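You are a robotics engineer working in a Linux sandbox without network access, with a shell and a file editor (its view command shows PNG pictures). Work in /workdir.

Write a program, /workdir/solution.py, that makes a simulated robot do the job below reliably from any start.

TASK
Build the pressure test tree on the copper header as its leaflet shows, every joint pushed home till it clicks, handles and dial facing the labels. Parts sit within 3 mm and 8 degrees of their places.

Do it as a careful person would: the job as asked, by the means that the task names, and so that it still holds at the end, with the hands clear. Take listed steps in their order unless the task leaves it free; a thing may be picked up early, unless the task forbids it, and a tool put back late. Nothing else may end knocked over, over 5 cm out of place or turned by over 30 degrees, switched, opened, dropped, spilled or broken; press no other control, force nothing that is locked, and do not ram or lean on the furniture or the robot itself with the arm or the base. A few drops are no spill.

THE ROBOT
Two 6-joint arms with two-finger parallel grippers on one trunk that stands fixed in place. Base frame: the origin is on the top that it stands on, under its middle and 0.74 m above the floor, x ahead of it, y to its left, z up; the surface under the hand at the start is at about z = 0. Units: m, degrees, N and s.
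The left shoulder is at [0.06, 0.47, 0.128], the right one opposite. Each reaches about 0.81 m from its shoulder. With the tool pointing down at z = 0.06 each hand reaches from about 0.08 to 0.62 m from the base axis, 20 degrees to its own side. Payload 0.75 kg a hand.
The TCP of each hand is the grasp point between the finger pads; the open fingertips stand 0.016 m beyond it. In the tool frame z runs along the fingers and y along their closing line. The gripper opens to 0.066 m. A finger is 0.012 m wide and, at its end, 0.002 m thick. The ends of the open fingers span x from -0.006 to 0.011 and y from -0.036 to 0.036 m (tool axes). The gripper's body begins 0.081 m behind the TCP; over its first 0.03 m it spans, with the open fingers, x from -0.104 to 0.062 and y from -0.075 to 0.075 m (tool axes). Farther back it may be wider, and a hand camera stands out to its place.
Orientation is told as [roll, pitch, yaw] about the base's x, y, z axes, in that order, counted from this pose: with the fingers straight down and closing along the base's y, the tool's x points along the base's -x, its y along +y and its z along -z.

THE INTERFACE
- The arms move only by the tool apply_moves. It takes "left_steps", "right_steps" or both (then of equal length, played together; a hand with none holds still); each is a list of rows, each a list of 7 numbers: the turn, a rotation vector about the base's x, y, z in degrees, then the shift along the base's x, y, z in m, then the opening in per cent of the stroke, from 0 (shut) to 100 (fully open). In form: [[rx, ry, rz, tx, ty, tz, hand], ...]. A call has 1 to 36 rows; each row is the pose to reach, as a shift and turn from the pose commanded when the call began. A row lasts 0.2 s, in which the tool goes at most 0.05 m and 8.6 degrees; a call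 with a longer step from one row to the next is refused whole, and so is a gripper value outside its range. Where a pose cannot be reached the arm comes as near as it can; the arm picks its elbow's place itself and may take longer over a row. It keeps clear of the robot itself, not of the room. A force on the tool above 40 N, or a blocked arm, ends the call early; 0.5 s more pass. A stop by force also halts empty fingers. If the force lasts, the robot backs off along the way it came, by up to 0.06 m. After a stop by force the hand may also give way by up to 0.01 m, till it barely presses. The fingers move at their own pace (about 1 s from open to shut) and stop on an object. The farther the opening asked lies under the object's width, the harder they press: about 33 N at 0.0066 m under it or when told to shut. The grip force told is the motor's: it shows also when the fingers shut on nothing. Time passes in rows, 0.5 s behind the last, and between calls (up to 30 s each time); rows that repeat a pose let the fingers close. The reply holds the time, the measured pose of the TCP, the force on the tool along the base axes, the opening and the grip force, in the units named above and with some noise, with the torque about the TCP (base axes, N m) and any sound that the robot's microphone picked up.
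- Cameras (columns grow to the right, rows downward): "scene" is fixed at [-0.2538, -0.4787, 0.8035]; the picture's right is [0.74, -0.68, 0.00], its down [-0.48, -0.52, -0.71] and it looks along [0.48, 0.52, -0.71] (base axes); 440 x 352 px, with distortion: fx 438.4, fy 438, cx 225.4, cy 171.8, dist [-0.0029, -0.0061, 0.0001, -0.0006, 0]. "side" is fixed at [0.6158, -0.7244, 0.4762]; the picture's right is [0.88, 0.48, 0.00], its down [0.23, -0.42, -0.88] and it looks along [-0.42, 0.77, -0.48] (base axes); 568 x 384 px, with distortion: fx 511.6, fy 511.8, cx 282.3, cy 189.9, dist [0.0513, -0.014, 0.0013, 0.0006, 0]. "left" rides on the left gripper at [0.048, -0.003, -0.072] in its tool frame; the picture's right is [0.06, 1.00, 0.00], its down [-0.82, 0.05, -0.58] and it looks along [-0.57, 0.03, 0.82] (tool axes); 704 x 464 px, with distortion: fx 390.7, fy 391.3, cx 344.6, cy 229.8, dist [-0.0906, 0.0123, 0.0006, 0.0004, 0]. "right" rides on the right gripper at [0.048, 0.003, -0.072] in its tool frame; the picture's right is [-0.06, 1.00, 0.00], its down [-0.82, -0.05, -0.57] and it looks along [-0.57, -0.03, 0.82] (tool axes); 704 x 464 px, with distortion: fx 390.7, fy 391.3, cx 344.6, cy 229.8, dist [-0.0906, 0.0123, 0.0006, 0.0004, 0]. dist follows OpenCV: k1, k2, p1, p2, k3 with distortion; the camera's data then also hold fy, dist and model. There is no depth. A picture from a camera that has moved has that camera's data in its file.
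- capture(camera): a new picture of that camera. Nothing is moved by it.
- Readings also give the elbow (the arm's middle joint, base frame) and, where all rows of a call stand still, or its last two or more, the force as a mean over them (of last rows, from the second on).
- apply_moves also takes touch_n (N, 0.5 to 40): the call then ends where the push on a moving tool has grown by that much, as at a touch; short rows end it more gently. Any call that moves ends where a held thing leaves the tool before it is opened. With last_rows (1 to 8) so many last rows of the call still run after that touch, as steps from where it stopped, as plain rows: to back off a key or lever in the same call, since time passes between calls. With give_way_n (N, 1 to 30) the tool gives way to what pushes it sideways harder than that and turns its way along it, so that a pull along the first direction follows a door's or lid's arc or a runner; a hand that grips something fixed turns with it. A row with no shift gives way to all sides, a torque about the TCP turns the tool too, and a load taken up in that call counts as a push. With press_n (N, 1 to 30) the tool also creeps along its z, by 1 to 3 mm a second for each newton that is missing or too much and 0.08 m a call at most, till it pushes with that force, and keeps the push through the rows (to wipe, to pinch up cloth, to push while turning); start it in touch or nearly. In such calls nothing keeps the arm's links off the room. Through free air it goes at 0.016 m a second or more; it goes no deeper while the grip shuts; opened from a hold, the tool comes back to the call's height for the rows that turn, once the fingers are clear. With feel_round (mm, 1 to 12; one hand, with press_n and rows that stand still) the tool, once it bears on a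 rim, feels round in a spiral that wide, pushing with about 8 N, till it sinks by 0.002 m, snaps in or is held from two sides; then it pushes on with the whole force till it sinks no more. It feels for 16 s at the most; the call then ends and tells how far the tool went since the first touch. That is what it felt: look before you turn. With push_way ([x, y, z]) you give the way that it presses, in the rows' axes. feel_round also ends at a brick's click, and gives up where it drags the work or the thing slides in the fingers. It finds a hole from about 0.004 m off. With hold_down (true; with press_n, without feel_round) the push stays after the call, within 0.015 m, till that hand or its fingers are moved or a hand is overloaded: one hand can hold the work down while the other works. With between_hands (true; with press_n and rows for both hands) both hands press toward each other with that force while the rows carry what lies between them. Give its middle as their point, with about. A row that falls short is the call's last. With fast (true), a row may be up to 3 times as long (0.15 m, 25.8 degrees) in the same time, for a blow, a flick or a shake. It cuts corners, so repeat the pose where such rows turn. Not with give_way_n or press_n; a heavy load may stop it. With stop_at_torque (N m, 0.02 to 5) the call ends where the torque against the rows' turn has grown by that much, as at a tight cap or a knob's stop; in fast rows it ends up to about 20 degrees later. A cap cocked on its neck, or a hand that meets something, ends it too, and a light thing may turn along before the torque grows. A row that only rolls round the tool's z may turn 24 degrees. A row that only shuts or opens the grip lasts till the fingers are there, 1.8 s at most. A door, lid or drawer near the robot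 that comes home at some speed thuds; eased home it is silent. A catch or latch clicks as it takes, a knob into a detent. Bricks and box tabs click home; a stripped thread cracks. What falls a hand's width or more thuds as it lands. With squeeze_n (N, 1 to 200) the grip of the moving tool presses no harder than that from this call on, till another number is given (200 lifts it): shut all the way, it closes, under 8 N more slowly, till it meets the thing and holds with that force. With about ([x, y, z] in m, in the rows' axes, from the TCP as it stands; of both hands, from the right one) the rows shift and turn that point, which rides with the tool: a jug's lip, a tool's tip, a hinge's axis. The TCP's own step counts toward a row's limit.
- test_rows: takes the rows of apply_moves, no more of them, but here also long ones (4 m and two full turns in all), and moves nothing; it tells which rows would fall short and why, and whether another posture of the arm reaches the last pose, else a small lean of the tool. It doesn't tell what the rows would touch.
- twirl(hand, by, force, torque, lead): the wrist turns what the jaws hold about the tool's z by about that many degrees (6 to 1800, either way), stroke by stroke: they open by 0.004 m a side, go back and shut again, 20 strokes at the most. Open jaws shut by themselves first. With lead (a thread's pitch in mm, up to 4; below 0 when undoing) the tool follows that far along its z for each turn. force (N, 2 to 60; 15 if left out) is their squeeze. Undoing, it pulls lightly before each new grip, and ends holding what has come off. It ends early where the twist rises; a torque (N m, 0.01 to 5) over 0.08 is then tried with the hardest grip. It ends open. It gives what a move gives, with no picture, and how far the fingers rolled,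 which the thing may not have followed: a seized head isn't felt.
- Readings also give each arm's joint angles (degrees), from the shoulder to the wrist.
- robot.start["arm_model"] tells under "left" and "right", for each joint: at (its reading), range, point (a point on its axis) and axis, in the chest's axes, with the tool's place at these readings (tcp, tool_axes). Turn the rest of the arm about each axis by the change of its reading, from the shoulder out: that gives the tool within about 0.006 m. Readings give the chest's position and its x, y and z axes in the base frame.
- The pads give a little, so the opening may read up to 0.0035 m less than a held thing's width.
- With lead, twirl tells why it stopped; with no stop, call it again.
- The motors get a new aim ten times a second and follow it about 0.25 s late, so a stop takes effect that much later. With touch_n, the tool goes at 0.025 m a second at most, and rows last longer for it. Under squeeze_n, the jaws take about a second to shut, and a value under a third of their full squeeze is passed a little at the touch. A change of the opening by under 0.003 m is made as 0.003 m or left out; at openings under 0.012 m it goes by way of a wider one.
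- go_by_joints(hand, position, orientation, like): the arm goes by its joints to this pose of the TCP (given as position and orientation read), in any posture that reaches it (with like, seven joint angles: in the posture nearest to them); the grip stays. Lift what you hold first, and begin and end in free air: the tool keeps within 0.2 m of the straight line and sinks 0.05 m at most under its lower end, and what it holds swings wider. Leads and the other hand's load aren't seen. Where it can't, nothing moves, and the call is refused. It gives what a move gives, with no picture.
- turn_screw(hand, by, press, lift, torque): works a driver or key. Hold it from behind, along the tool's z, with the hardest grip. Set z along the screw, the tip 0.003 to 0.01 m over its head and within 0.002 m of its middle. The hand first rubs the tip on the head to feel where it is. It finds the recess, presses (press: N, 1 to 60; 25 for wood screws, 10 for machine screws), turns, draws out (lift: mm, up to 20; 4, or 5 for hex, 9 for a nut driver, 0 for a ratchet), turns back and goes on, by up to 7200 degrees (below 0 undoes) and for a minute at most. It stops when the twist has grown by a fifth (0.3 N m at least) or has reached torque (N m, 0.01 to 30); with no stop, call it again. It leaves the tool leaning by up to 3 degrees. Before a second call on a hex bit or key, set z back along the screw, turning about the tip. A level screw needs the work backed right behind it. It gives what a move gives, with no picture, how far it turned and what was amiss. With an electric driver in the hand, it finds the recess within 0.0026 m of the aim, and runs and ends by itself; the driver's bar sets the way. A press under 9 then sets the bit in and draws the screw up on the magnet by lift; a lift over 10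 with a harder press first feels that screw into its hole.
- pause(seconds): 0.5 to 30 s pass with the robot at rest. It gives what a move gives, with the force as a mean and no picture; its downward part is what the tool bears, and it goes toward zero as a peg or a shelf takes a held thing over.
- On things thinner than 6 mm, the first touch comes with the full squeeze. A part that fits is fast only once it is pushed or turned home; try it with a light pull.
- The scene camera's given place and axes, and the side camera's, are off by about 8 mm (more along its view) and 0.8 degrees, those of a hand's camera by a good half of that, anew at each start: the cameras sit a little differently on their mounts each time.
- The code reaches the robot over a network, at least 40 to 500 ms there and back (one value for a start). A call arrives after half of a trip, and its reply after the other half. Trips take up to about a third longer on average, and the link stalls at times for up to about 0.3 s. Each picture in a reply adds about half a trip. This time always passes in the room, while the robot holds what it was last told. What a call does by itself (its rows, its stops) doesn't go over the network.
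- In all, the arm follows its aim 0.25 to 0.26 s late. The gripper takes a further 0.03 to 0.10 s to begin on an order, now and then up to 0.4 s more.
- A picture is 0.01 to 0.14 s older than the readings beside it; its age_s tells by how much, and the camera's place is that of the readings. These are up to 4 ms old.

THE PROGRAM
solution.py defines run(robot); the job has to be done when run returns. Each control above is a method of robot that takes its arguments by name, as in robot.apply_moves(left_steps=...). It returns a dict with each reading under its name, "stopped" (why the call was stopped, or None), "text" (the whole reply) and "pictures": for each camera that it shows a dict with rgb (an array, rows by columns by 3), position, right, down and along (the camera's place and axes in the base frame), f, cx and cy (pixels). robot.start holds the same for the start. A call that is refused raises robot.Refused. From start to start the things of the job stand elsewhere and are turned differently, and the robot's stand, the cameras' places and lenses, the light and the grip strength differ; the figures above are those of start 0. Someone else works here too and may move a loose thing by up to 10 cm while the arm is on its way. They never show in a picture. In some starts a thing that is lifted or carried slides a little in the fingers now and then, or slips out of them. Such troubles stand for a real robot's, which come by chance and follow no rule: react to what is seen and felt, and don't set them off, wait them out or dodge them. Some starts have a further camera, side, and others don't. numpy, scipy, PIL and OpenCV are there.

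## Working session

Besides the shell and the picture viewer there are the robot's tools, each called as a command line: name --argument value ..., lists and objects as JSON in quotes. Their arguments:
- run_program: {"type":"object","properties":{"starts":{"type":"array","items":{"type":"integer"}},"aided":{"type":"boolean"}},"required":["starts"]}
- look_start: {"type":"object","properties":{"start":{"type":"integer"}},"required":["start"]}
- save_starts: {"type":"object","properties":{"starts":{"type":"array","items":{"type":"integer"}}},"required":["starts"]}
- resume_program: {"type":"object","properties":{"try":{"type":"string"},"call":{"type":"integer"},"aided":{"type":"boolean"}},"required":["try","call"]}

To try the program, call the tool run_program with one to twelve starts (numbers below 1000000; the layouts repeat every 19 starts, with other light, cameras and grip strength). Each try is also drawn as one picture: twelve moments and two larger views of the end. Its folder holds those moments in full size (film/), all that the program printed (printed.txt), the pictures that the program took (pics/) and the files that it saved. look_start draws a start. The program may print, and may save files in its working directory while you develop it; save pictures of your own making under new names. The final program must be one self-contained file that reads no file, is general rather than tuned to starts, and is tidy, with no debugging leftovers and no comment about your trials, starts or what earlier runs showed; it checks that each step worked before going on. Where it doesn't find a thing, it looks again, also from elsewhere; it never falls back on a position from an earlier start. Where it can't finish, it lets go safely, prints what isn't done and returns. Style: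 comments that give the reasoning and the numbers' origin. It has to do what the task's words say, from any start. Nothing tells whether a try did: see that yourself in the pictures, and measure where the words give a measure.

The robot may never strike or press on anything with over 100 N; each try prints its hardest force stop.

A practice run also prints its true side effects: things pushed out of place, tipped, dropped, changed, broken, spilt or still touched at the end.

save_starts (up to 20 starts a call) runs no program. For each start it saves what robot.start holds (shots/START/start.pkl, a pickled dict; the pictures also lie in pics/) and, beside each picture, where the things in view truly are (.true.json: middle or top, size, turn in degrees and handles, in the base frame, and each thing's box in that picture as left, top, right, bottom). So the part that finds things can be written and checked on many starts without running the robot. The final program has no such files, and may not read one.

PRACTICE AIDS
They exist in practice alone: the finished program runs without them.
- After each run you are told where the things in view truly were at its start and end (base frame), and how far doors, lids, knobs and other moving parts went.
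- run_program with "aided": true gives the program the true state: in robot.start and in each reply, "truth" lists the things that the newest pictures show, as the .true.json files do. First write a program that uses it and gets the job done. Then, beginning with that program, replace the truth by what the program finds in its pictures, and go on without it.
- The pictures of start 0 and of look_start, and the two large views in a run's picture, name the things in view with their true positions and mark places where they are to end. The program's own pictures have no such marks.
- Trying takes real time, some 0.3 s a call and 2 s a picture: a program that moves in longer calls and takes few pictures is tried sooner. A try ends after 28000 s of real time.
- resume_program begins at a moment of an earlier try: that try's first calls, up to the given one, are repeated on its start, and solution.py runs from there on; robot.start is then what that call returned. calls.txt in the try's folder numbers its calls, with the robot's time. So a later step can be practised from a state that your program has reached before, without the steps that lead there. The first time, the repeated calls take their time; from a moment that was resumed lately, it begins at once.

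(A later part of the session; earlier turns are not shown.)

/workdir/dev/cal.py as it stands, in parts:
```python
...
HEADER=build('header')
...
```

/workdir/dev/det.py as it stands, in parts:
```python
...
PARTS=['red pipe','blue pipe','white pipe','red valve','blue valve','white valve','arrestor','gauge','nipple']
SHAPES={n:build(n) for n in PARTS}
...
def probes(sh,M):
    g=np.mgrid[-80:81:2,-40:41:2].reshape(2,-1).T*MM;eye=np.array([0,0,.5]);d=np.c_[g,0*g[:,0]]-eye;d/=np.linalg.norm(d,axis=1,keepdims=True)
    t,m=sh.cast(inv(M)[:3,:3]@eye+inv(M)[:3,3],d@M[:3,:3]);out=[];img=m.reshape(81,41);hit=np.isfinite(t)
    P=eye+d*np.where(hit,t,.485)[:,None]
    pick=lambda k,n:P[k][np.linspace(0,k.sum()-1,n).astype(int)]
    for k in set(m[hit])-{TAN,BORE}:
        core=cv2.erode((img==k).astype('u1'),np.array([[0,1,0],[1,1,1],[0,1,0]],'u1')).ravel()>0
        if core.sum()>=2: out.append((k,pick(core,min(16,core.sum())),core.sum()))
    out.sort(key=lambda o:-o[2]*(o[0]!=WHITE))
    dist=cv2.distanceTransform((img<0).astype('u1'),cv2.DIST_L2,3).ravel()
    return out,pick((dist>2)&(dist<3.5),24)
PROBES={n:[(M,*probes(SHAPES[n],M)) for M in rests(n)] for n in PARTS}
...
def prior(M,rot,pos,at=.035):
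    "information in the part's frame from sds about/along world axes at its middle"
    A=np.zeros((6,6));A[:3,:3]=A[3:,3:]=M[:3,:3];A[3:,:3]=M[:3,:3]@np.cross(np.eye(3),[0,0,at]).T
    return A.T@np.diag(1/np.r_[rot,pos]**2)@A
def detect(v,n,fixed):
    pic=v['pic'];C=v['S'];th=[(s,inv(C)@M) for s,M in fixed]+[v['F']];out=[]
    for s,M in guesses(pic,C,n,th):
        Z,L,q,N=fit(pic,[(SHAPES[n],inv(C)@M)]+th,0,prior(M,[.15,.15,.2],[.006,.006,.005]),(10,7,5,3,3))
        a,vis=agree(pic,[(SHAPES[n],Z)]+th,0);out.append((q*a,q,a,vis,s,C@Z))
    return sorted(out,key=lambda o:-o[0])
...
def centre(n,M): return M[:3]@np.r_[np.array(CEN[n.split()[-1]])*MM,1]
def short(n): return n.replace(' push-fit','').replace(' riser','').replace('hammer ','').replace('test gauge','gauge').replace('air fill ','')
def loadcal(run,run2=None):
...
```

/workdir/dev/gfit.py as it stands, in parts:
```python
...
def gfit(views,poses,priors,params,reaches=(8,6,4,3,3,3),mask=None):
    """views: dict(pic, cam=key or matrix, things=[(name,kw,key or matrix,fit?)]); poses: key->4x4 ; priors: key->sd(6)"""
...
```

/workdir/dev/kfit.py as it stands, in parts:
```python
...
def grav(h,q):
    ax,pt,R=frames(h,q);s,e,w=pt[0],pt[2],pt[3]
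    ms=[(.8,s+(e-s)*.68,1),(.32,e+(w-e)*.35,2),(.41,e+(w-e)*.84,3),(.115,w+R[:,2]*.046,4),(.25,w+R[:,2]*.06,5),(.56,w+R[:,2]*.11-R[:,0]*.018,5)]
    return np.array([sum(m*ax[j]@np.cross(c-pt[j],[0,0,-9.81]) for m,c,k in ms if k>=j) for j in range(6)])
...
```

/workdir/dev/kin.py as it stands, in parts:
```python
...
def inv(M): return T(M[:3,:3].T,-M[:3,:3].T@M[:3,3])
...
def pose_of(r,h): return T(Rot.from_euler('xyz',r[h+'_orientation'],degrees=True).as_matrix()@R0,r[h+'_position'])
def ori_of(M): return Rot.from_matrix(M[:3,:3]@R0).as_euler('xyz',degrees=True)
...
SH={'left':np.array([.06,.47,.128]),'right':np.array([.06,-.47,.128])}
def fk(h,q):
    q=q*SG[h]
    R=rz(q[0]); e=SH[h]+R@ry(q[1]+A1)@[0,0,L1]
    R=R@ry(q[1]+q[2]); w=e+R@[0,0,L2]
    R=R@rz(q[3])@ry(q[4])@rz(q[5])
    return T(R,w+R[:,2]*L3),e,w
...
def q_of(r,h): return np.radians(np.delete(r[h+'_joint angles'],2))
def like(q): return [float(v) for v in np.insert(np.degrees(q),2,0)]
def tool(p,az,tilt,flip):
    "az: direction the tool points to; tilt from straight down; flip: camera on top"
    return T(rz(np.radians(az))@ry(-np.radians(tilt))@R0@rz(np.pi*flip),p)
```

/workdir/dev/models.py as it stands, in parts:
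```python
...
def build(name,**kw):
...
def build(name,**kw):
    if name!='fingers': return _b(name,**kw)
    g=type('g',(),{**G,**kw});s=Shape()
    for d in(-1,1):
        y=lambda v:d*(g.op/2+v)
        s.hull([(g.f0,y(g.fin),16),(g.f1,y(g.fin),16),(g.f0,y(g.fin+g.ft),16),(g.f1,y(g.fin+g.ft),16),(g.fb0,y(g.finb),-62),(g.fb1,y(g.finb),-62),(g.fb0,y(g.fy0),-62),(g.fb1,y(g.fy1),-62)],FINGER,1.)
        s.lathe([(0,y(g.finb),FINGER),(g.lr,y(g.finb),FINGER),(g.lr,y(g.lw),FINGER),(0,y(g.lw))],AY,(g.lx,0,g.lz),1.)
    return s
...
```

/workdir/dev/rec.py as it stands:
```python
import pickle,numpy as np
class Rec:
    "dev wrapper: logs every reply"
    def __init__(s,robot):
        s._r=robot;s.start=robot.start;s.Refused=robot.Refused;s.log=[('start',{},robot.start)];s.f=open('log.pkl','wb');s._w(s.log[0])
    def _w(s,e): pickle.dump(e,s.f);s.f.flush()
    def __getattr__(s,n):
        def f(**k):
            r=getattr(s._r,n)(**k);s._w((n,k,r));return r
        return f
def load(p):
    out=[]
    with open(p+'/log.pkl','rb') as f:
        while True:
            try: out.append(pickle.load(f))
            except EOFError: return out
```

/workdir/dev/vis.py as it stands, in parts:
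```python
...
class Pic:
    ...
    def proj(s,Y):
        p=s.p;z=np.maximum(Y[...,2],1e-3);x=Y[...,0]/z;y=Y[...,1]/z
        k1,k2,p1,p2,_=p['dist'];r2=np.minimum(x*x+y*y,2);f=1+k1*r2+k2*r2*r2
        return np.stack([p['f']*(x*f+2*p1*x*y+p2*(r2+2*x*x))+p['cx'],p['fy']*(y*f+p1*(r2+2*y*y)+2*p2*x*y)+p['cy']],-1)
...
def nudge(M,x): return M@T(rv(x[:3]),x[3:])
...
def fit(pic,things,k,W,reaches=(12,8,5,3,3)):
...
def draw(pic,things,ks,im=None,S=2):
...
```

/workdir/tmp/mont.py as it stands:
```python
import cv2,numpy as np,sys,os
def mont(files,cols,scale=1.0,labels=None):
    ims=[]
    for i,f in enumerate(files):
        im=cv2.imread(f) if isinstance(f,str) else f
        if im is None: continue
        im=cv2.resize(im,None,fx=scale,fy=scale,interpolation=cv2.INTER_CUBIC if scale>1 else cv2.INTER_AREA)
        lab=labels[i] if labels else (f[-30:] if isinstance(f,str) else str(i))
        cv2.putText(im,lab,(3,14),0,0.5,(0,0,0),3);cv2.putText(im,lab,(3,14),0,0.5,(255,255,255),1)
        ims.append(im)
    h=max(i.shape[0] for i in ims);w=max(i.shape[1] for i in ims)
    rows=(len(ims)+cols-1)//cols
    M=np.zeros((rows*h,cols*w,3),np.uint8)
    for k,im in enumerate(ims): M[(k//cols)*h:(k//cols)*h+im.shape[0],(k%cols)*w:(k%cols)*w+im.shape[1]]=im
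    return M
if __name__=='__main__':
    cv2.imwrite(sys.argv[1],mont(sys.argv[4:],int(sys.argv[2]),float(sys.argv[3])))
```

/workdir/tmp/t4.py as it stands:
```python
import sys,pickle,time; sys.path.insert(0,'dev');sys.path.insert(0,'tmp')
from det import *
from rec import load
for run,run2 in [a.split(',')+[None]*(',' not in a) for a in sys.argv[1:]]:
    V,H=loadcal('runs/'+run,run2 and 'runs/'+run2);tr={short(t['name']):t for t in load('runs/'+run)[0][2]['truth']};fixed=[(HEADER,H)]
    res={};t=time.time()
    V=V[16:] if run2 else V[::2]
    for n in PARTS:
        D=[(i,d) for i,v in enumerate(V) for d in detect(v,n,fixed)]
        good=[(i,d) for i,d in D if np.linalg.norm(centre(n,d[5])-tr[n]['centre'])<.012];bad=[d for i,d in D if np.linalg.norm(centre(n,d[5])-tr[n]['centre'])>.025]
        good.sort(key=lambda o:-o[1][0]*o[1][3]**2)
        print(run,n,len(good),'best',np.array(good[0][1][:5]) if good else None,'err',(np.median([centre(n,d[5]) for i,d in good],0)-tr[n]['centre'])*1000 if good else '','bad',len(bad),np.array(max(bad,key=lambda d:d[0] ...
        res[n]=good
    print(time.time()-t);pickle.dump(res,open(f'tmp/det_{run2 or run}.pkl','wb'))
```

View /workdir/tmp/m1.png

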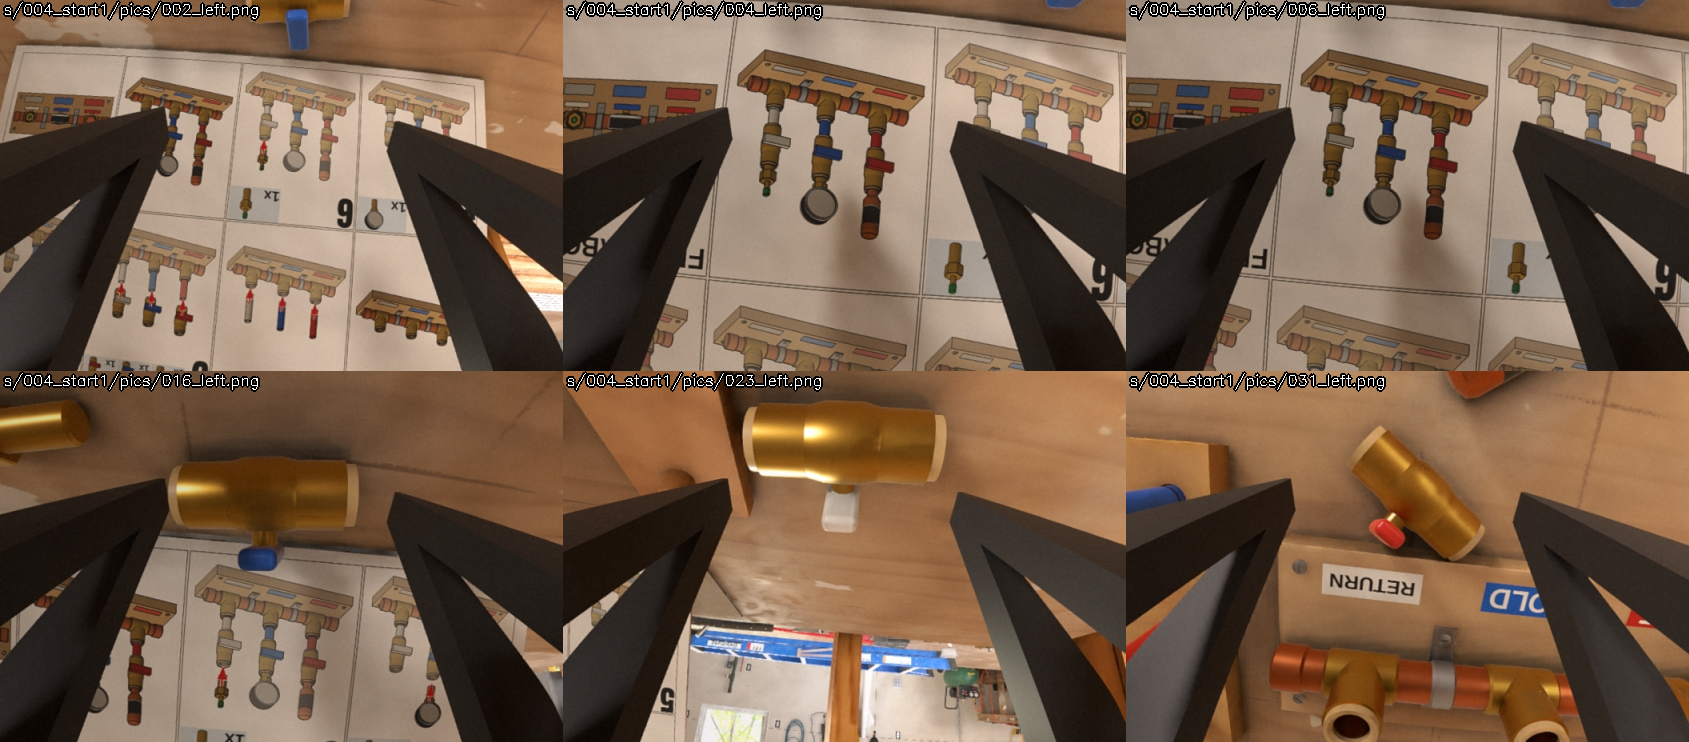

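```bash
cd /workdir; export OMP_NUM_THREADS=1 OPENBLAS_NUM_THREADS=1
python - <<'E'
s=open('dev/det.py').read()
s=s.replace("    out.sort(key=lambda o:-o[2]*(o[0]!=WHITE))\n","    out.sort(key=lambda o:-o[2]*(o[0]!=WHITE))\n    if M[2,2]>.9: out=[(sh.lathes[0][2][0],np.outer(np.linspace(.045,.025,6).tolist()+np.linspace(.05,.066,5).tolist(),[0,0,1]),11)]\n")
open('dev/det.py','w').write(s)
E
(python tmp/t4.py 005_start0,006_start0 > tmp/o1.txt 2>&1 &) ; python tmp/t4.py 007_start8 007_start12; sleep 5; cat tmp/o1.txt
```

```text
007_start8 red pipe 7 best [0.4  0.68 0.59 1.   0.9 ] err [ 9.79 -0.24 -0.89] bad 35 [0.59 0.78 0.76 1.   0.82]
007_start8 blue pipe 11 best [0.47 0.7  0.67 1.   0.81] err [ 9.5  -1.73 -0.43] bad 25 [0.53 0.64 0.83 1.   0.89]
007_start8 white pipe 3 best [0.62 0.87 0.72 0.75 0.78] err [9.07 0.41 0.26] bad 72 [0.38 0.54 0.71 1.   0.79]
007_start8 red valve 17 best [0.54 0.82 0.66 1.   0.63] err [-0.03 -2.07  0.77] bad 0 
007_start8 blue valve 6 best [0.46 0.72 0.65 1.   0.62] err [ 8.38 -0.13 -0.15] bad 6 [0.13 0.3  0.44 1.   0.32]
007_start8 white valve 30 best [0.63 0.85 0.75 1.   0.8 ] err [ 5.86  1.61 -0.42] bad 13 [0.14 0.3  0.48 0.96 0.48]
007_start8 arrestor 9 best [0.56 0.74 0.75 0.94 0.67] err [10.    3.32 -1.24] bad 7 [0.35 0.55 0.63 1.   0.53]
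007_start8 gauge 12 best [0.62 0.88 0.71 1.   0.69] err [10.71  1.01  0.98] bad 40 [0.11 0.22 0.49 1.   0.45]
007_start8 nipple 0 best None err  bad 1 [0.03 0.18 0.18 1.   0.3 ]
29.39171075820923
007_start12 red pipe 8 best [0.53 0.73 0.73 0.96 0.89] err [-0.25  0.76 -0.23] bad 20 [0.61 0.74 0.82 0.99 0.88]
007_start12 blue pipe 10 best [0.5  0.71 0.7  1.   0.91] err [-0.35  1.15 -0.  ] bad 54 [0.53 0.66 0.8  1.   0.74]
007_start12 white pipe 7 best [0.45 0.71 0.63 1.   0.79] err [-1.79  4.13  0.05] bad 65 [0.5  0.62 0.8  0.92 0.48]
007_start12 red valve 4 best [0.54 0.74 0.73 1.   0.82] err [-2.6  -3.66  0.32] bad 0 
007_start12 blue valve 18 best [0.4  0.55 0.73 1.   0.64] err [-1.05  6.38 -7.67] bad 3 [0.05 0.13 0.38 0.99 0.55]
007_start12 white valve 21 best [0.53 0.77 0.69 1.   0.63] err [ 0.37  0.46 -1.98] bad 20 [0.08 0.13 0.62 1.   0.59]
007_start12 arrestor 18 best [0.61 0.82 0.74 1.   0.7 ] err [ 1.09  3.79 -0.8 ] bad 24 [0.41 0.68 0.61 0.92 0.53]
007_start12 gauge 1 best [0.46 0.7  0.65 1.   0.56] err [1.33 9.28 3.68] bad 55 [0.09 0.18 0.51 1.   0.44]
007_start12 nipple 8 best [0.66 0.9  0.73 1.   0.77] err [-2.78  4.51  2.76] bad 0 
32.72854447364807
005_start0 red pipe 5 best [0.42 0.74 0.58 0.96 0.99] err [-7.33  5.72  2.6 ] bad 52 [0.5  0.62 0.81 1.   0.72]
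005_start0 blue pipe 8 best [0.39 0.62 0.63 1.   0.91] err [-1.93  5.02  0.  ] bad 31 [0.43 0.48 0.89 1.   0.88]
005_start0 white pipe 0 best None err  bad 69 [0.7  0.86 0.81 1.   0.7 ]
005_start0 red valve 17 best [0.7  0.84 0.83 1.   0.82] err [ 2.52  0.38 -1.61] bad 11 [0.15 0.27 0.54 0.97 0.61]
005_start0 blue valve 19 best [0.64 0.74 0.86 1.   0.92] err [ 2.6   1.95 -1.41] bad 2 [0.04 0.13 0.31 1.   0.33]
005_start0 white valve 18 best [0.54 0.65 0.82 1.   0.82] err [ 0.68 -1.01 -2.21] bad 4 [0.06 0.18 0.36 0.85 0.39]
005_start0 arrestor 6 best [0.64 0.94 0.68 1.   0.46] err [ 0.34 -1.59 -1.  ] bad 20 [0.38 0.59 0.64 1.   0.49]
005_start0 gauge 9 best [0.62 0.78 0.8  1.   0.79] err [1.41 1.28 0.84] bad 32 [0.31 0.45 0.69 0.99 0.64]
005_start0 nipple 6 best [0.72 0.82 0.88 1.   0.91] err [ 2.11  0.15 -0.06] bad 0 
29.42695641517639
```

```bash
cd /workdir; export OMP_NUM_THREADS=1 OPENBLAS_NUM_THREADS=1
python - <<'E'
import pickle,sys,numpy as np
sys.path.insert(0,'dev')
from kin import *
np.set_printoptions(precision=4,suppress=True,linewidth=170)
for s in range(19):
    st=pickle.load(open(f'shots/{s}/start.pkl','rb'))
    e=[(fk(h,q_of(st,h))[0]-pose_of(st,h))[:3,3]*1000 for h in SH]
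    print(s,st['chest position'],np.array(st['chest axes'])[0],np.round(e,1).ravel(), st['arm_model']['left']['joints'][0]['point'] if 'joints' in st['arm_model']['left'] else '')
print(st['arm_model']['left'])
E
cat > tmp/t5.py <<'E'
import sys,pickle; sys.path.insert(0,'dev');sys.path.insert(0,'tmp')
from det import *
from mont import mont
V,H=loadcal('runs/005_start0','runs/006_start0')
V=V[16:];print(len(V));ims=[]
for i in range(0,len(V),max(1,len(V)//9)):
    v=V[i];th=[]
    for n in PARTS:
        d=detect(v,n,[(HEADER,H)])
        if d and d[0][0]>.4: th.append((SHAPES[n],inv(v['S'])@d[0][5]));print(i,n,np.array(d[0][:5]),centre(n,d[0][5])*1000)
    ims.append(draw(v['pic'],th+[(HEADER,inv(v['S'])@H),v['F']],range(len(th)+2),S=1))
cv2.imwrite('tmp/m1.png',mont(ims[:9],3,.9))
E
python tmp/t5.py
```

```text
0 [0.0, -0.0, 0.128] [ 1.     -0.0002  0.    ] [ 0.1  0.3 -0.2 -0.2  0.3 -0.1] 
1 [-0.0, -0.0, 0.128] [ 1.     -0.0002  0.    ] [-0.1 -0.2 -0.2  0.2  0.2 -0. ] 
2 [-0.0, -0.0001, 0.128] [ 1.     -0.0002  0.    ] [-0.  -0.3 -0.2  0.4  0.3  0.1] 
3 [-0.0001, 0.0, 0.128] [1. 0. 0.] [-0.1 -0.1  0.1 -0.2  0.3  0.3] 
4 [0.0, 0.0002, 0.1281] [ 1.     -0.0002  0.    ] [ 0.  -0.2  0.4 -0.2  0.3  0. ] 
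5 [-0.0001, -0.0, 0.128] [ 1.     -0.0002  0.    ] [-0.1  0.1 -0.5 -0.1  0.2 -0.2] 
6 [0.0, 0.0001, 0.1279] [ 1.     -0.0002  0.    ] [ 0.3  0.4  0.   0.1 -0.3  0.2] 
7 [0.0, 0.0, 0.128] [ 1.     -0.0002  0.    ] [ 0.   0.  -0.3  0.  -0.  -0.1] 
8 [0.0, -0.0002, 0.128] [ 1.     -0.0002  0.    ] [ 0.2  0.3 -0.2  0.3  0.1 -0.4] 
9 [-0.0001, 0.0002, 0.1282] [ 1.     -0.0002  0.    ] [-0.2 -0.1 -0.3 -0.3  0.3 -0. ] 
10 [0.0001, 0.0002, 0.1281] [ 1.     -0.0002  0.    ] [-0.1  0.3 -0.1 -0.   0.2 -0.5] 
11 [-0.0001, -0.0, 0.128] [ 1.     -0.0002  0.    ] [ 0.1  0.1 -0.1 -0.2  0.1 -0.4] 
12 [-0.0003, -0.0, 0.128] [ 1.     -0.0002  0.    ] [-0.1 -0.  -0.  -0.2 -0.1  0.3] 
13 [0.0001, 0.0002, 0.1278] [ 1.     -0.0002  0.    ] [ 0.2  0.1  0.4 -0.1 -0.1 -0.1] 
14 [-0.0001, 0.0001, 0.1279] [ 1.     -0.0002  0.    ] [ 0.1  0.2  0.4  0.1 -0.2 -0.1] 
15 [-0.0, -0.0, 0.1281] [1. 0. 0.] [ 0.1  0.4  0.3 -0.  -0.6 -0.1] 
16 [-0.0, -0.0001, 0.1279] [ 1.     -0.0002  0.    ] [-0.2  0.2  0.1  0.2  0.2 -0.1] 
17 [0.0002, 0.0002, 0.1281] [ 1.     -0.0002  0.    ] [ 0.1 -0.2 -0.3  0.3 -0.2  0.4] 
18 [0.0001, -0.0001, 0.128] [ 1.     -0.0002  0.    ] [-0.1 -0.2 -0.1  0.1  0.2  0.4] 
{'at': [-0.15, -3.8, 0.0, 99.17, 0.01, 85.42, -0.17], 'range': [[-175.0, 175.0], [-104.0, 70.0], [0.0, 0.0], [2.0, 178.0], [-175.0, 175.0], [-105.0, 126.0], [-175.0, 175.0]], 'point': [[0.06, 0.47, -0.048], [0.06, 0.47, 0.0], [0.06, 0.47, 0.0], [0.0995, 0.4701, 0.3033], [0.2986, 0.4706, 0.2846], [0.3982, 0.4709, 0.2753], [0.3968, 0.4708, 0.1705]], 'axis': [[0.0, 0.0, -1.0], [-0.0026, 1.0, 0.0], [0.0, 0.0, 0.0], [-0.0026, 1.0, 0.0], [-0.9956, -0.0025, 0.0935], [-0.0026, 1.0, -0.0002], [0.0138, 0.0003, 0.9999]], 'slides': [False, False, False, False, False, False, False], 'tcp': [0.3955, 0.4708, 0.0755], 'tool_axes': [[-0.9999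, -0.0003, 0.013], [-0.0003, 1.0, -0.0003], [-0.013, -0.0003, -0.9999]]}
37
0 red valve [0.7  0.84 0.83 1.   0.82] [187.55 131.6   15.16]
0 blue valve [0.47 0.7  0.68 0.92 0.71] [148.59 158.03  14.81]
4 red valve [0.56 0.7  0.81 0.69 0.78] [186.78 131.12  16.7 ]
4 blue valve [0.41 0.58 0.71 0.69 0.71] [148.42 157.78  15.59]
8 arrestor [0.48 0.65 0.74 1.   0.72] [ 436.21 -227.58   12.55]
12 red valve [0.61 0.73 0.84 1.   0.8 ] [188.01 131.38  14.87]
12 blue valve [0.64 0.74 0.86 1.   0.92] [148.97 157.5   14.51]
16 red valve [0.58 0.72 0.8  0.8  0.84] [187.   131.29  16.48]
16 blue valve [0.51 0.69 0.74 0.81 0.85] [148.74 157.56  15.38]
20 gauge [0.49 0.68 0.72 1.   0.61] [  91.41 -115.78   12.19]
24 red pipe [0.69 0.84 0.82 0.58 0.54] [ 399.41 -251.91    9.7 ]
24 blue pipe [0.42 0.48 0.88 1.   0.9 ] [ 310.35 -262.47    7.01]
24 gauge [0.58 0.75 0.77 0.68 0.73] [  91.03 -115.66   10.66]
28 white valve [0.4  0.67 0.6  1.   0.66] [125.95 -59.3   18.57]
36 white pipe [0.7  0.86 0.81 1.   0.7 ] [ 593.7  -225.68    9.6 ]
36 arrestor [0.64 0.94 0.68 1.   0.46] [ 434.28 -222.48   16.21]
36 nipple [0.6  0.7  0.85 0.67 0.73] [395.96 -54.77  10.93]
```

View /workdir/tmp/m1.png

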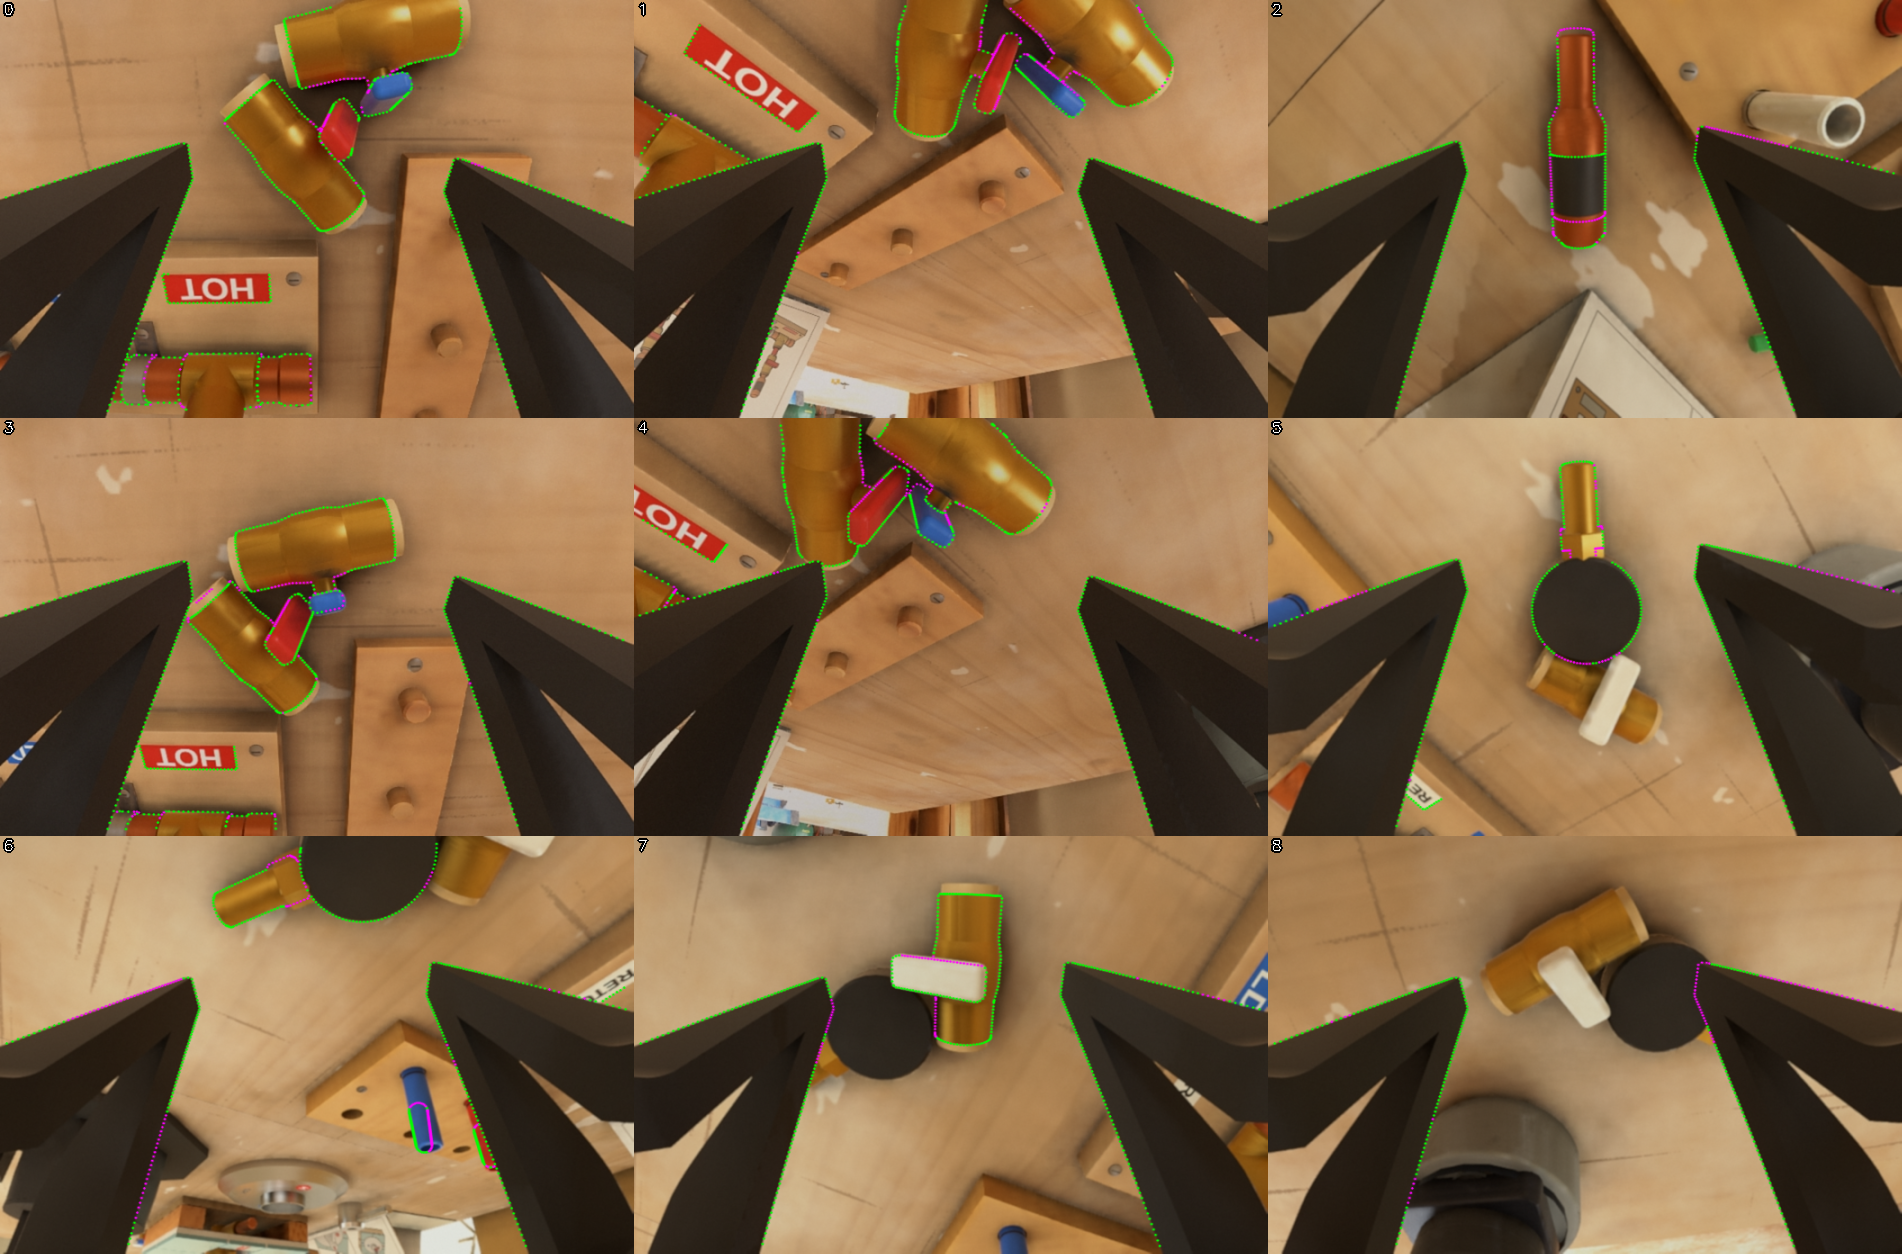

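```bash
cd /workdir; export OMP_NUM_THREADS=1 OPENBLAS_NUM_THREADS=1
cat > tmp/t6.py <<'E'
import sys,pickle; sys.path.insert(0,'dev');sys.path.insert(0,'tmp')
from det import *
from gfit import *
from mont import mont
from rec import load
V,H=loadcal('runs/005_start0','runs/006_start0');V=V[16:]
res=pickle.load(open('tmp/det_006_start0.pkl','rb'))
names=[n for n in PARTS if 'pipe' not in n]
poses={n:res[n][0][1][5] for n in names};pri={n:[.1]*3+[.005]*3 for n in names}
views=[]
for i,v in enumerate(V):
    th=[]
    for n in names:
        c=(inv(v['S'])@poses[n])[:3]@[0,0,.04,1];uv=v['pic'].proj(c)
        if .05<c[2]<.27 and 0<uv[0]<704 and -50<uv[1]<464: th.append((n,{},n,True))
    poses[i]=v['S'];pri[i]=[.002]*3+[.0004]*3
    views.append(dict(pic=v['pic'],cam=i,things=th+[('header',{},H,False),('fingers',{'op':v['r'][v['h']+'_opening']*1000},v['S']@v['F'][1],False)]))
P='v1 vr v2 v3 vb vc vbore h0 h1 hl hw vs a1 a2 ar a3 a4 a5 a6 g1 g2 gh gr gc gt gb n1 n2 nh nr n3 nc rp'.split()
gfit(views,poses,pri,[],(14,10,8,5))
gfit(views,poses,pri,P)
tr={short(t['name']):t for t in load('runs/005_start0')[0][2]['truth']}
for n in names: print(n,centre(n,poses[n])*1000,tr[n]['centre'],poses[n][:3,2])
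pickle.dump((poses,G),open('tmp/parts0.pkl','wb'))
ims=[]
for n in ['red valve','white valve','arrestor','gauge','nipple']:
    c=[(np.linalg.norm((inv(poses[i])@poses[n])[:3]@[0,0,.04,1]),i) for i,v in enumerate(views) if any(t[0]==n for t in v['things']) and (lambda u:150<u[0]<550 and 60<u[1]<400)(V[i]['pic'].proj((inv(poses[i])@poses[n])[:3]@[0,0,.04,1]))]
    for d,i in sorted(c)[:3]:
        v=V[i];Z=inv(poses[i])@poses[n];im=draw(v['pic'],[(build(n),Z),v['F']],[0],S=2);u=(v['pic'].proj(Z[:3]@[0,0,.042,1])*2).astype(int)
        im=cv2.copyMakeBorder(im,260,260,260,260,0);ims.append(im[u[1]:u[1]+520,u[0]:u[0]+520].copy())
cv2.imwrite('tmp/m1.png',mont(ims,5,.75))
E
python tmp/t6.py
```

```text
n 9555 mad 0.596 
n 9380 mad 0.185 v1=31.28, vr=13.58, v2=13.72, v3=6.79, vb=15.15, vc=12.29, vbore=9.15, h0=20.34, h1=27.90, hl=20.79, hw=6.80, vs=4.95, a1=30.34, a2=38.99, ar=13.05, a3=51.48, a4=80.26, a5=92.50, a6=10.00, g1=29.94, g2=39.33, gh=8.92, gr=26.12, gc=66.39, gt=9.43, gb=-8.74, n1=30.21, n2=45.75, nh=11.22, nr=4.03, n3=58.25, nc=4.85, rp=8.03
red valve [187.42 131.7   15.52] [0.185, 0.131, 0.017] [0.79 0.61 0.  ]
blue valve [148.82 157.8   15.25] [0.146, 0.156, 0.017] [-0.22  0.98 -0.  ]
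white valve [125.7  -58.83  19.15] [0.124, -0.061, 0.021] [-0.37  0.93 -0.  ]
arrestor [ 437.41 -227.71    9.76] [0.436, -0.226, 0.013] [ 0.59  0.81 -0.  ]
gauge [  91.57 -116.11    9.66] [0.09, -0.117, 0.011] [0.56 0.83 0.01]
nipple [396.22 -53.61   9.39] [0.394, -0.055, 0.011] [ 0.84 -0.53  0.09]
```

View /workdir/tmp/m1.png

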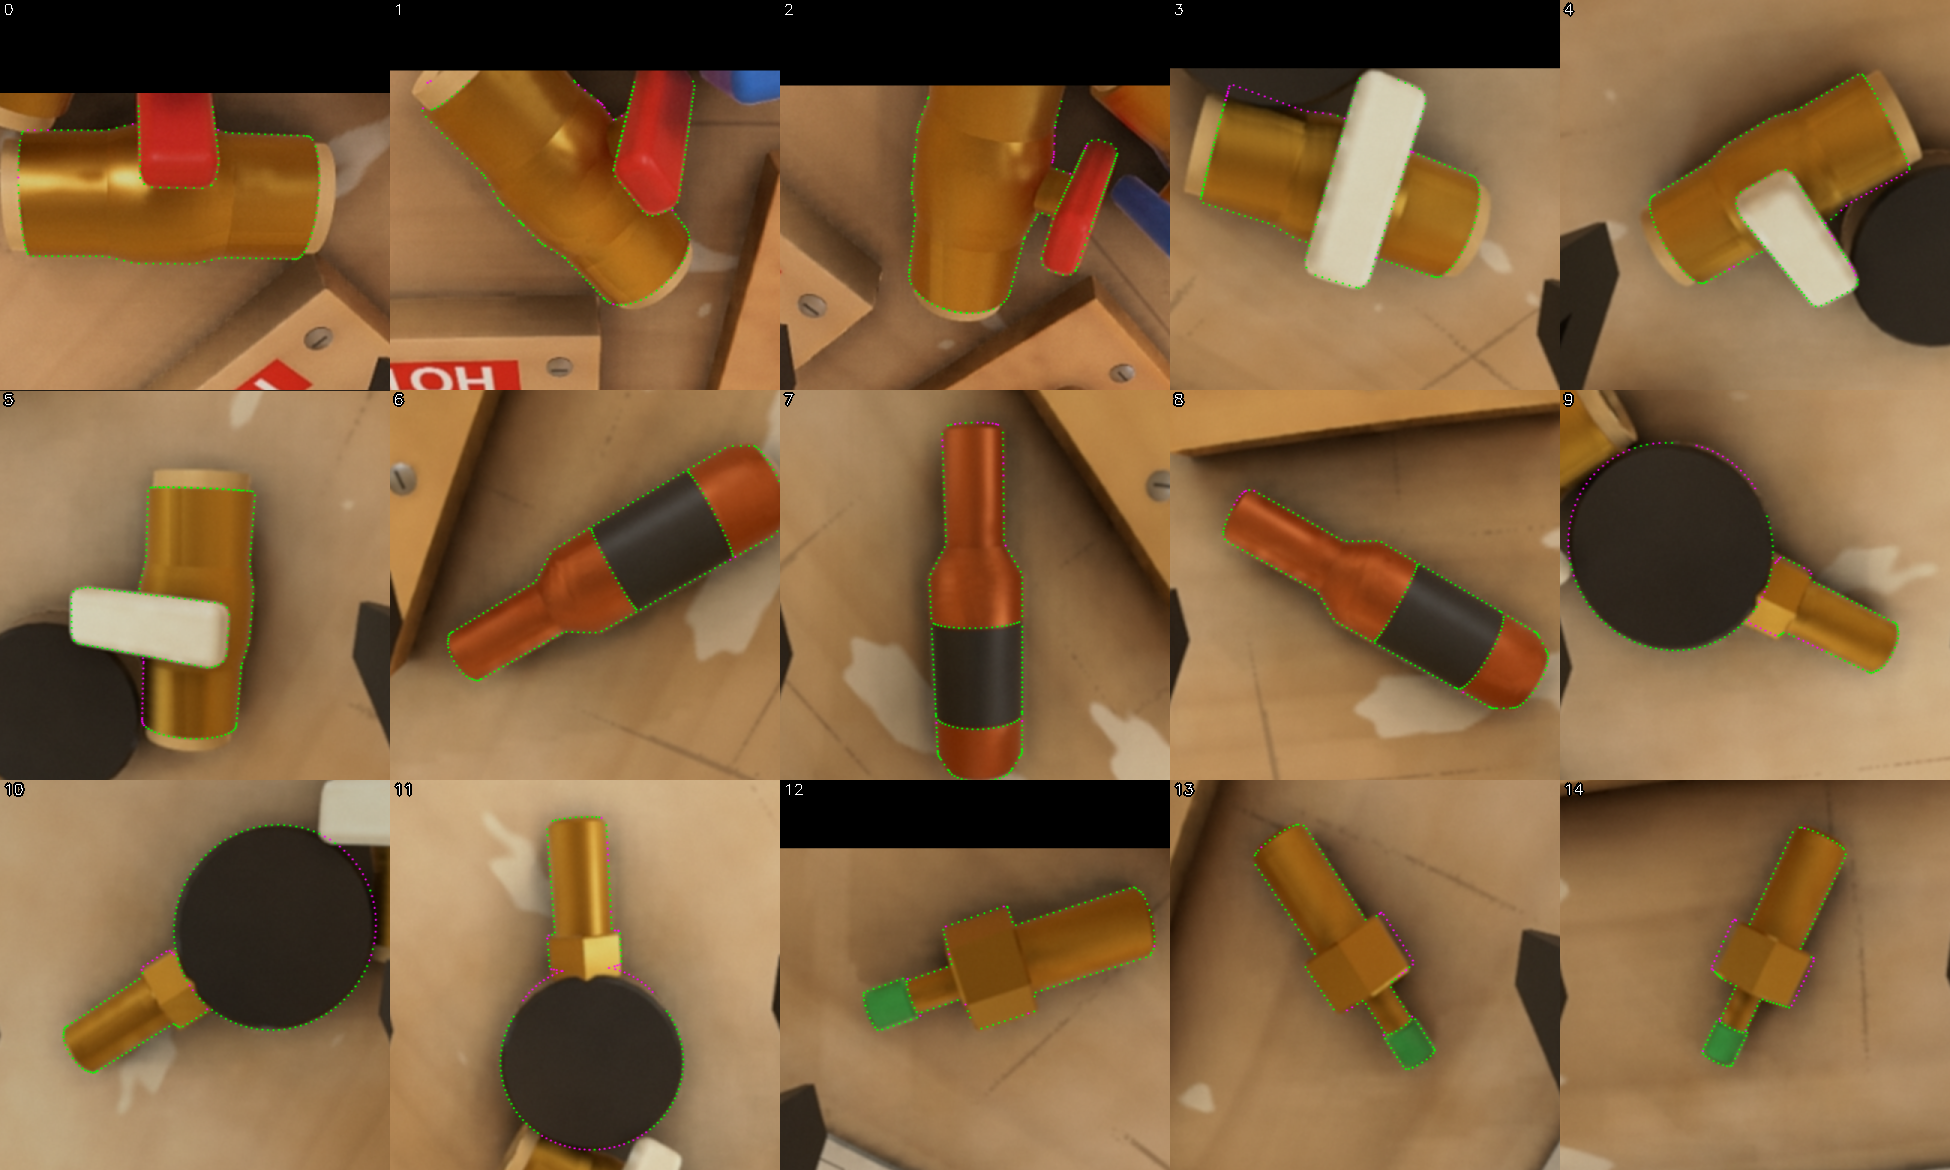

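```bash
cd /workdir; export OMP_NUM_THREADS=1 OPENBLAS_NUM_THREADS=1
cat >> dev/models.py <<'E'
G.update(v1=31.3,vr=13.5,v2=13.7,v3=6.8,vb=15.1,vc=12.2,vbore=8.3,h0=20.4,h1=27.9,hl=20.8,hw=6.8,vs=4.9,a1=30.3,a2=39.,ar=13.05,a3=51.5,a4=80.3,a5=92.5,a6=10.,g1=30.,g2=39.3,gh=8.9,gr=25.,gc=66.,gt=11.,gb=-11.,n1=30.2,n2=45.8,nh=11.1,nr=4.,n3=58.3,nc=4.85,rp=7.95)
E
cat > dev/mot.py <<'E'
from det import *
import pickle
from rec import Rec
def deg(M): return np.degrees(np.linalg.norm(Rot.from_matrix(M[:3,:3]).as_rotvec()))
def delta(A,B): return np.r_[Rot.from_matrix(B[:3,:3]@A[:3,:3].T).as_rotvec(degrees=True),B[:3,3]-A[:3,3]]
def show(d): return np.r_[d[:3],d[3:]*1000].round(1)
class Bot:
    def __init__(s,robot,run):
        s.robot=Rec(robot);s.r=robot.start;s.op={h:(100 if s.r[h+'_opening']>.064 else s.r[h+'_opening']/.00066 if s.r[h+'_grip_force']<5 else 0) for h in SH}
        _,s.N,s.FM,s.x,s.H=pickle.load(open('/workdir/runs/'+run+'/cal.pkl','rb'));s.verbose=False
    def A(s,h): return s.x[3:].reshape(2,4,6)[int(h=='right')]
    def off(s,h,q): a=s.A(h);g=grav(h,q);return a[0]+a[2]*g+a[3]*np.tanh(g/.03)
    def q(s,h):
        q0=q_of(s.r,h);return min(ik(h,pose_of(s.r,h)) or [q0],key=lambda k:np.abs(k-q0).sum())
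    def pose(s,h): q=s.q(h);return fk(h,q+s.off(h,q))[0]
    def aim(s,h,M,q0=None):
        q0=s.q(h) if q0 is None else q0
        q=min(ik(h,M),key=lambda k:np.abs(k-q0).sum());q=q-s.off(h,q-s.off(h,q));return fk(h,q)[0],q
    def call(s,n,**k):
        r=getattr(s.robot,n)(**k);s.r=r
        if s.verbose or r['stopped']: print('  >',' | '.join(l for l in r['text'].split('\n') if not l.startswith(('left_','right_','chest','truth')))[:700])
        return r
    def rows(s,h,D,op=None,**k):
        if op is not None: s.op[h]=op
        return s.call('apply_moves',**{h+'_steps':[[float(v) for v in d]+[float(s.op[h])] for d in D]},**k)
    def line(s,h,M,step=.02,op=None,hold=0,**k):
        d=delta(pose_of(s.r,h),s.aim(h,M)[0]);n=int(max(np.linalg.norm(d[:3])/6,np.linalg.norm(d[3:])/step))+1
        return s.rows(h,[d*(i+1)/n for i in range(n)]+[d]*hold,op,**k)
    def shift(s,h,v,n=1,hold=0,**k): return s.rows(h,[np.r_[0,0,0,v]*(i+1)/n for i in range(n)]+[np.r_[0,0,0,v]]*hold,**k)
    def settle(s,h,M,n=5,tol=.0005,gain=1,say=False):
        for i in range(n):
            d=delta(pose_of(s.r,h),s.aim(h,M)[0])
            if say: print('   settle',show(d))
            if np.linalg.norm(d[3:])<tol and np.linalg.norm(d[:3])<.4: break
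            s.rows(h,[d*gain,d*gain])
        return show(delta(s.pose(h),M))
    def go(s,h,M):
        P,q=s.aim(h,M,np.array([0,0,1.5,0,1.5,0]));return s.call('go_by_joints',hand=h,position=[float(v) for v in P[:3,3]],orientation=[float(v) for v in ori_of(P)],like=like(q))
    def grip(s,h,op,**k): s.rows(h,[np.zeros(6)],op,**k);return s.r[h+'_opening']*1000,s.r[h+'_grip_force']
    def look(s,h):
        r=s.robot.capture(camera=h);p=r['pictures'][h];s.truth={short(t['name']):t for t in r.get('truth',[])}
        if h not in SH: return
        q=s.q(h);return dict(h=h,pic=Pic(p),S=nudge(fk(h,q+s.off(h,q))[0]@s.N[h],s.A(h)[1]),F=(build('fingers',op=s.r[h+'_opening']*1000),s.FM[h]))
    def say(s,h,tag,M=None):
        P=s.pose(h);print(tag,(P[:3,3]*1000).round(1) if M is None else show(delta(M,P)),'F',s.r[h+'_wrist_force'],'op',round(s.r[h+'_opening']*1000,1),s.r[h+'_grip_force'],'t',s.r['time_s'])
    def tr(s,n,cam='side'):
        s.look(cam);t=s.truth.get(n);print('   truth',n,t and (t['centre'],t['yaw'],t['tilt']))
def up(M,z): return T(p=(0,0,z))@M
E
cat > solution.py <<'E'
import sys; sys.path.insert(0,'/workdir/dev')
from mot import *
def run(robot):
    b=Bot(robot,'005_start0');h='right';print(robot.start['right_position'],robot.start['right_orientation'],robot.start['pictures']['right']['position'])
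    b.go('left',tool([.30,.47,.25],0,0,0))
    n='white pipe';P=T(p=(.36,-.192,0))
    G=tool([.36,-.192,.062],55,0,1)
    b.go(h,up(G,.08));print(b.settle(h,up(G,.06),say=True))
    v=b.look(h);Z,L,q,N=fit(v['pic'],[(SHAPES[n],inv(v['S'])@P),v['F']],0,prior(P,[.01,.01,.2],[.006,.006,.002]));P=v['S']@Z;print('pipe',P[:3,3]*1000,P[:3,2],q,N)
    G[:2,3]=P[:2,3];b.grip(h,55)
    b.line(h,G);print(b.settle(h,G,8,say=True));b.look(h)
    print('grip',b.grip(h,0));b.say(h,'gripped',G);b.look(h);b.tr(n)
    b.line(h,up(G,.09),.01);b.say(h,'lifted');b.tr(n)
    I=inv(G)@P
    v=b.look(h);Z,L,q,N=fit(v['pic'],[(SHAPES[n],inv(v['S'])@b.pose(h)@I),v['F']],0,prior(P,[.05,.05,.2],[.002,.002,.002],.06));I2=inv(b.pose(h))@v['S']@Z;print('in hand',show(delta(I,I2)),q,N);I=I2
    S=b.H@T(p=(0,-.085,.0671));S[:3,:3]=np.eye(3);Tg=S@inv(I)
    b.line(h,up(Tg,.025));print(b.settle(h,up(Tg,.02),say=True))
    v=b.look(h);Z,L,q,N=fit(v['pic'],[(HEADER,inv(v['S'])@b.H),v['F'],(SHAPES[n],inv(v['S'])@b.pose(h)@I)],0,np.diag(1/np.array([.005]*3+[.003]*3)**2));print('hdr',show(delta(b.H,v['S']@Z)),q,N)
    b.line(h,up(Tg,.003));print(b.settle(h,up(Tg,.003),8,say=True));b.look(h)
    b.verbose=True
    for i in range(14):
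        b.shift(h,[0,0,-.004],2,2);b.say(h,'push',Tg)
        if b.r['stopped']: break
        if i%3==2: b.tr(n)
    b.tr(n);b.look(h)
E
```

```text
(no output)
```

run_program --starts '[0]' --aided true

```text
start 0: the program crashed; ended at 32 s after 25 calls; force stops 0; side effects: tt riser return is still touched; picture: runs/008_start0/film.png
truly, at the start (base frame, m): red riser pipe middle [0.29, -0.192, 0.036], turned -90.0 degrees; red push-fit valve middle [0.185, 0.131, 0.017], turned 128.0 degrees; hammer arrestor middle [0.436, -0.226, 0.013], turned -33.0 degrees; blue riser pipe middle [0.22, -0.192, 0.036], turned -90.0 degrees; blue push-fit valve middle [0.146, 0.156, 0.017], turned 13.0 degrees; test gauge middle [0.09, -0.117, 0.011], turned 146.0 degrees; white riser pipe middle [0.36, -0.192, 0.036], turned -90.0 degrees; white push-fit valve middle [0.124, -0.061, 0.021], turned -158.0 degrees; air fill nipple middle [0.394, -0.055, 0.011], turned 58.0 degrees; pressure test tree leaflet middle [0.566, 0.058, 0.133], turned -88.0 degrees; shower trim plate middle [0.285, -0.48, 0.017], turned -90.0 degrees; shower lever middle [0.43, -0.488, 0.018], turned 180.0 degrees
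truly, at the end (base frame, m): red riser pipe middle [0.29, -0.192, 0.036], turned -90.0 degrees; red push-fit valve middle [0.185, 0.131, 0.017], turned 128.0 degrees; hammer arrestor middle [0.436, -0.226, 0.013], turned -33.0 degrees; blue riser pipe middle [0.22, -0.192, 0.036], turned -90.0 degrees; blue push-fit valve middle [0.146, 0.156, 0.017], turned 13.0 degrees; test gauge middle [0.09, -0.117, 0.011], turned 146.0 degrees; white riser pipe middle [0.364, -0.189, 0.123], turned -90.0 degrees; white push-fit valve middle [0.124, -0.061, 0.021], turned -158.0 degrees; air fill nipple middle [0.394, -0.055, 0.011], turned 58.0 degrees; pressure test tree leaflet middle [0.566, 0.058, 0.133], turned -88.0 degrees; shower trim plate middle [0.285, -0.48, 0.017], turned -90.0 degrees
[0.3049, -0.2866, 0.347] [-0.5, 0.5, 0.1] [ 0.26 -0.28  0.42]
   settle [  0.5  -0.5  -0.2  -1.2   1.7 -18.2]
   settle [-0.2  0.1  0.3  1.2 -0.5 -1.3]
   settle [ 0.   0.   0.3  1.  -0.8  1.2]
   settle [ 0.1 -0.  -0.2  0.4 -0.3  1.9]
   settle [ 0.1 -0.2 -0.2  0.7  0.1  2. ]
[ 0.2 -0.2 -0.   0.2  1.2  2.2]
pipe [ 362.08 -192.41   -0.19] [0. 0. 1.] 0.35673255181128055 74
   settle [-0.3  0.4  0.1 -0.3 -1.5 -6.1]
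   settle [-0.3  0.4  0.1  0.5 -0.7 -0.4]
   settle [ 0.4 -0.4 -0.3  1.   1.5  2.9]
   settle [ 0.4 -0.4 -0.1  0.5  1.5  2.7]
   settle [ 0.2 -0.3  0.  -0.7  0.2  0.5]
   settle [-0.2  0.2  0.  -2.  -1.   0.5]
   settle [-0.2  0.1  0.  -1.6 -0.6  0.8]
   settle [ 0.1 -0.1  0.  -0.1  0.4  1.8]
[ 0.3 -0.3  0.   0.8  0.9  1.6]
grip (14.5, 33.3)
gripped [-0.4  0.5 -0.  -1.6 -1.6 -1.3] F [0.6, 1.8, -0.7] op 14.5 33.3 t 27.3
   truth white pipe ([0.36, -0.192, 0.036], -90.0, 1)
lifted [ 363.6 -191.3  147.6] F [0.5, 0.3, -1.3] op 14.5 33.4 t 31.1
   truth white pipe ([0.364, -0.189, 0.123], -90.0, 1)
in hand [ 0.7  0.1 -0.   1.1  0.1 -0.3] 0.3109625278957577 106
Traceback (most recent call last):
  File "solution.py", line 17, in run
    b.line(h,up(Tg,.025));print(b.settle(h,up(Tg,.02),say=True))
    ~~~~~~^^^^^^^^^^^^^^^
  File "/workdir/dev/mot.py", line 27, in line
    d=delta(pose_of(s.r,h),s.aim(h,M)[0]);n=int(max(np.linalg.norm(d[:3])/6,np.linalg.norm(d[3:])/step))+1
                           ~~~~~^^^^^
  File "/workdir/dev/mot.py", line 18, in aim
    q=min(ik(h,M),key=lambda k:np.abs(k-q0).sum());q=q-s.off(h,q-s.off(h,q));return fk(h,q)[0],q
ValueError: min() iterable argument is empty
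```

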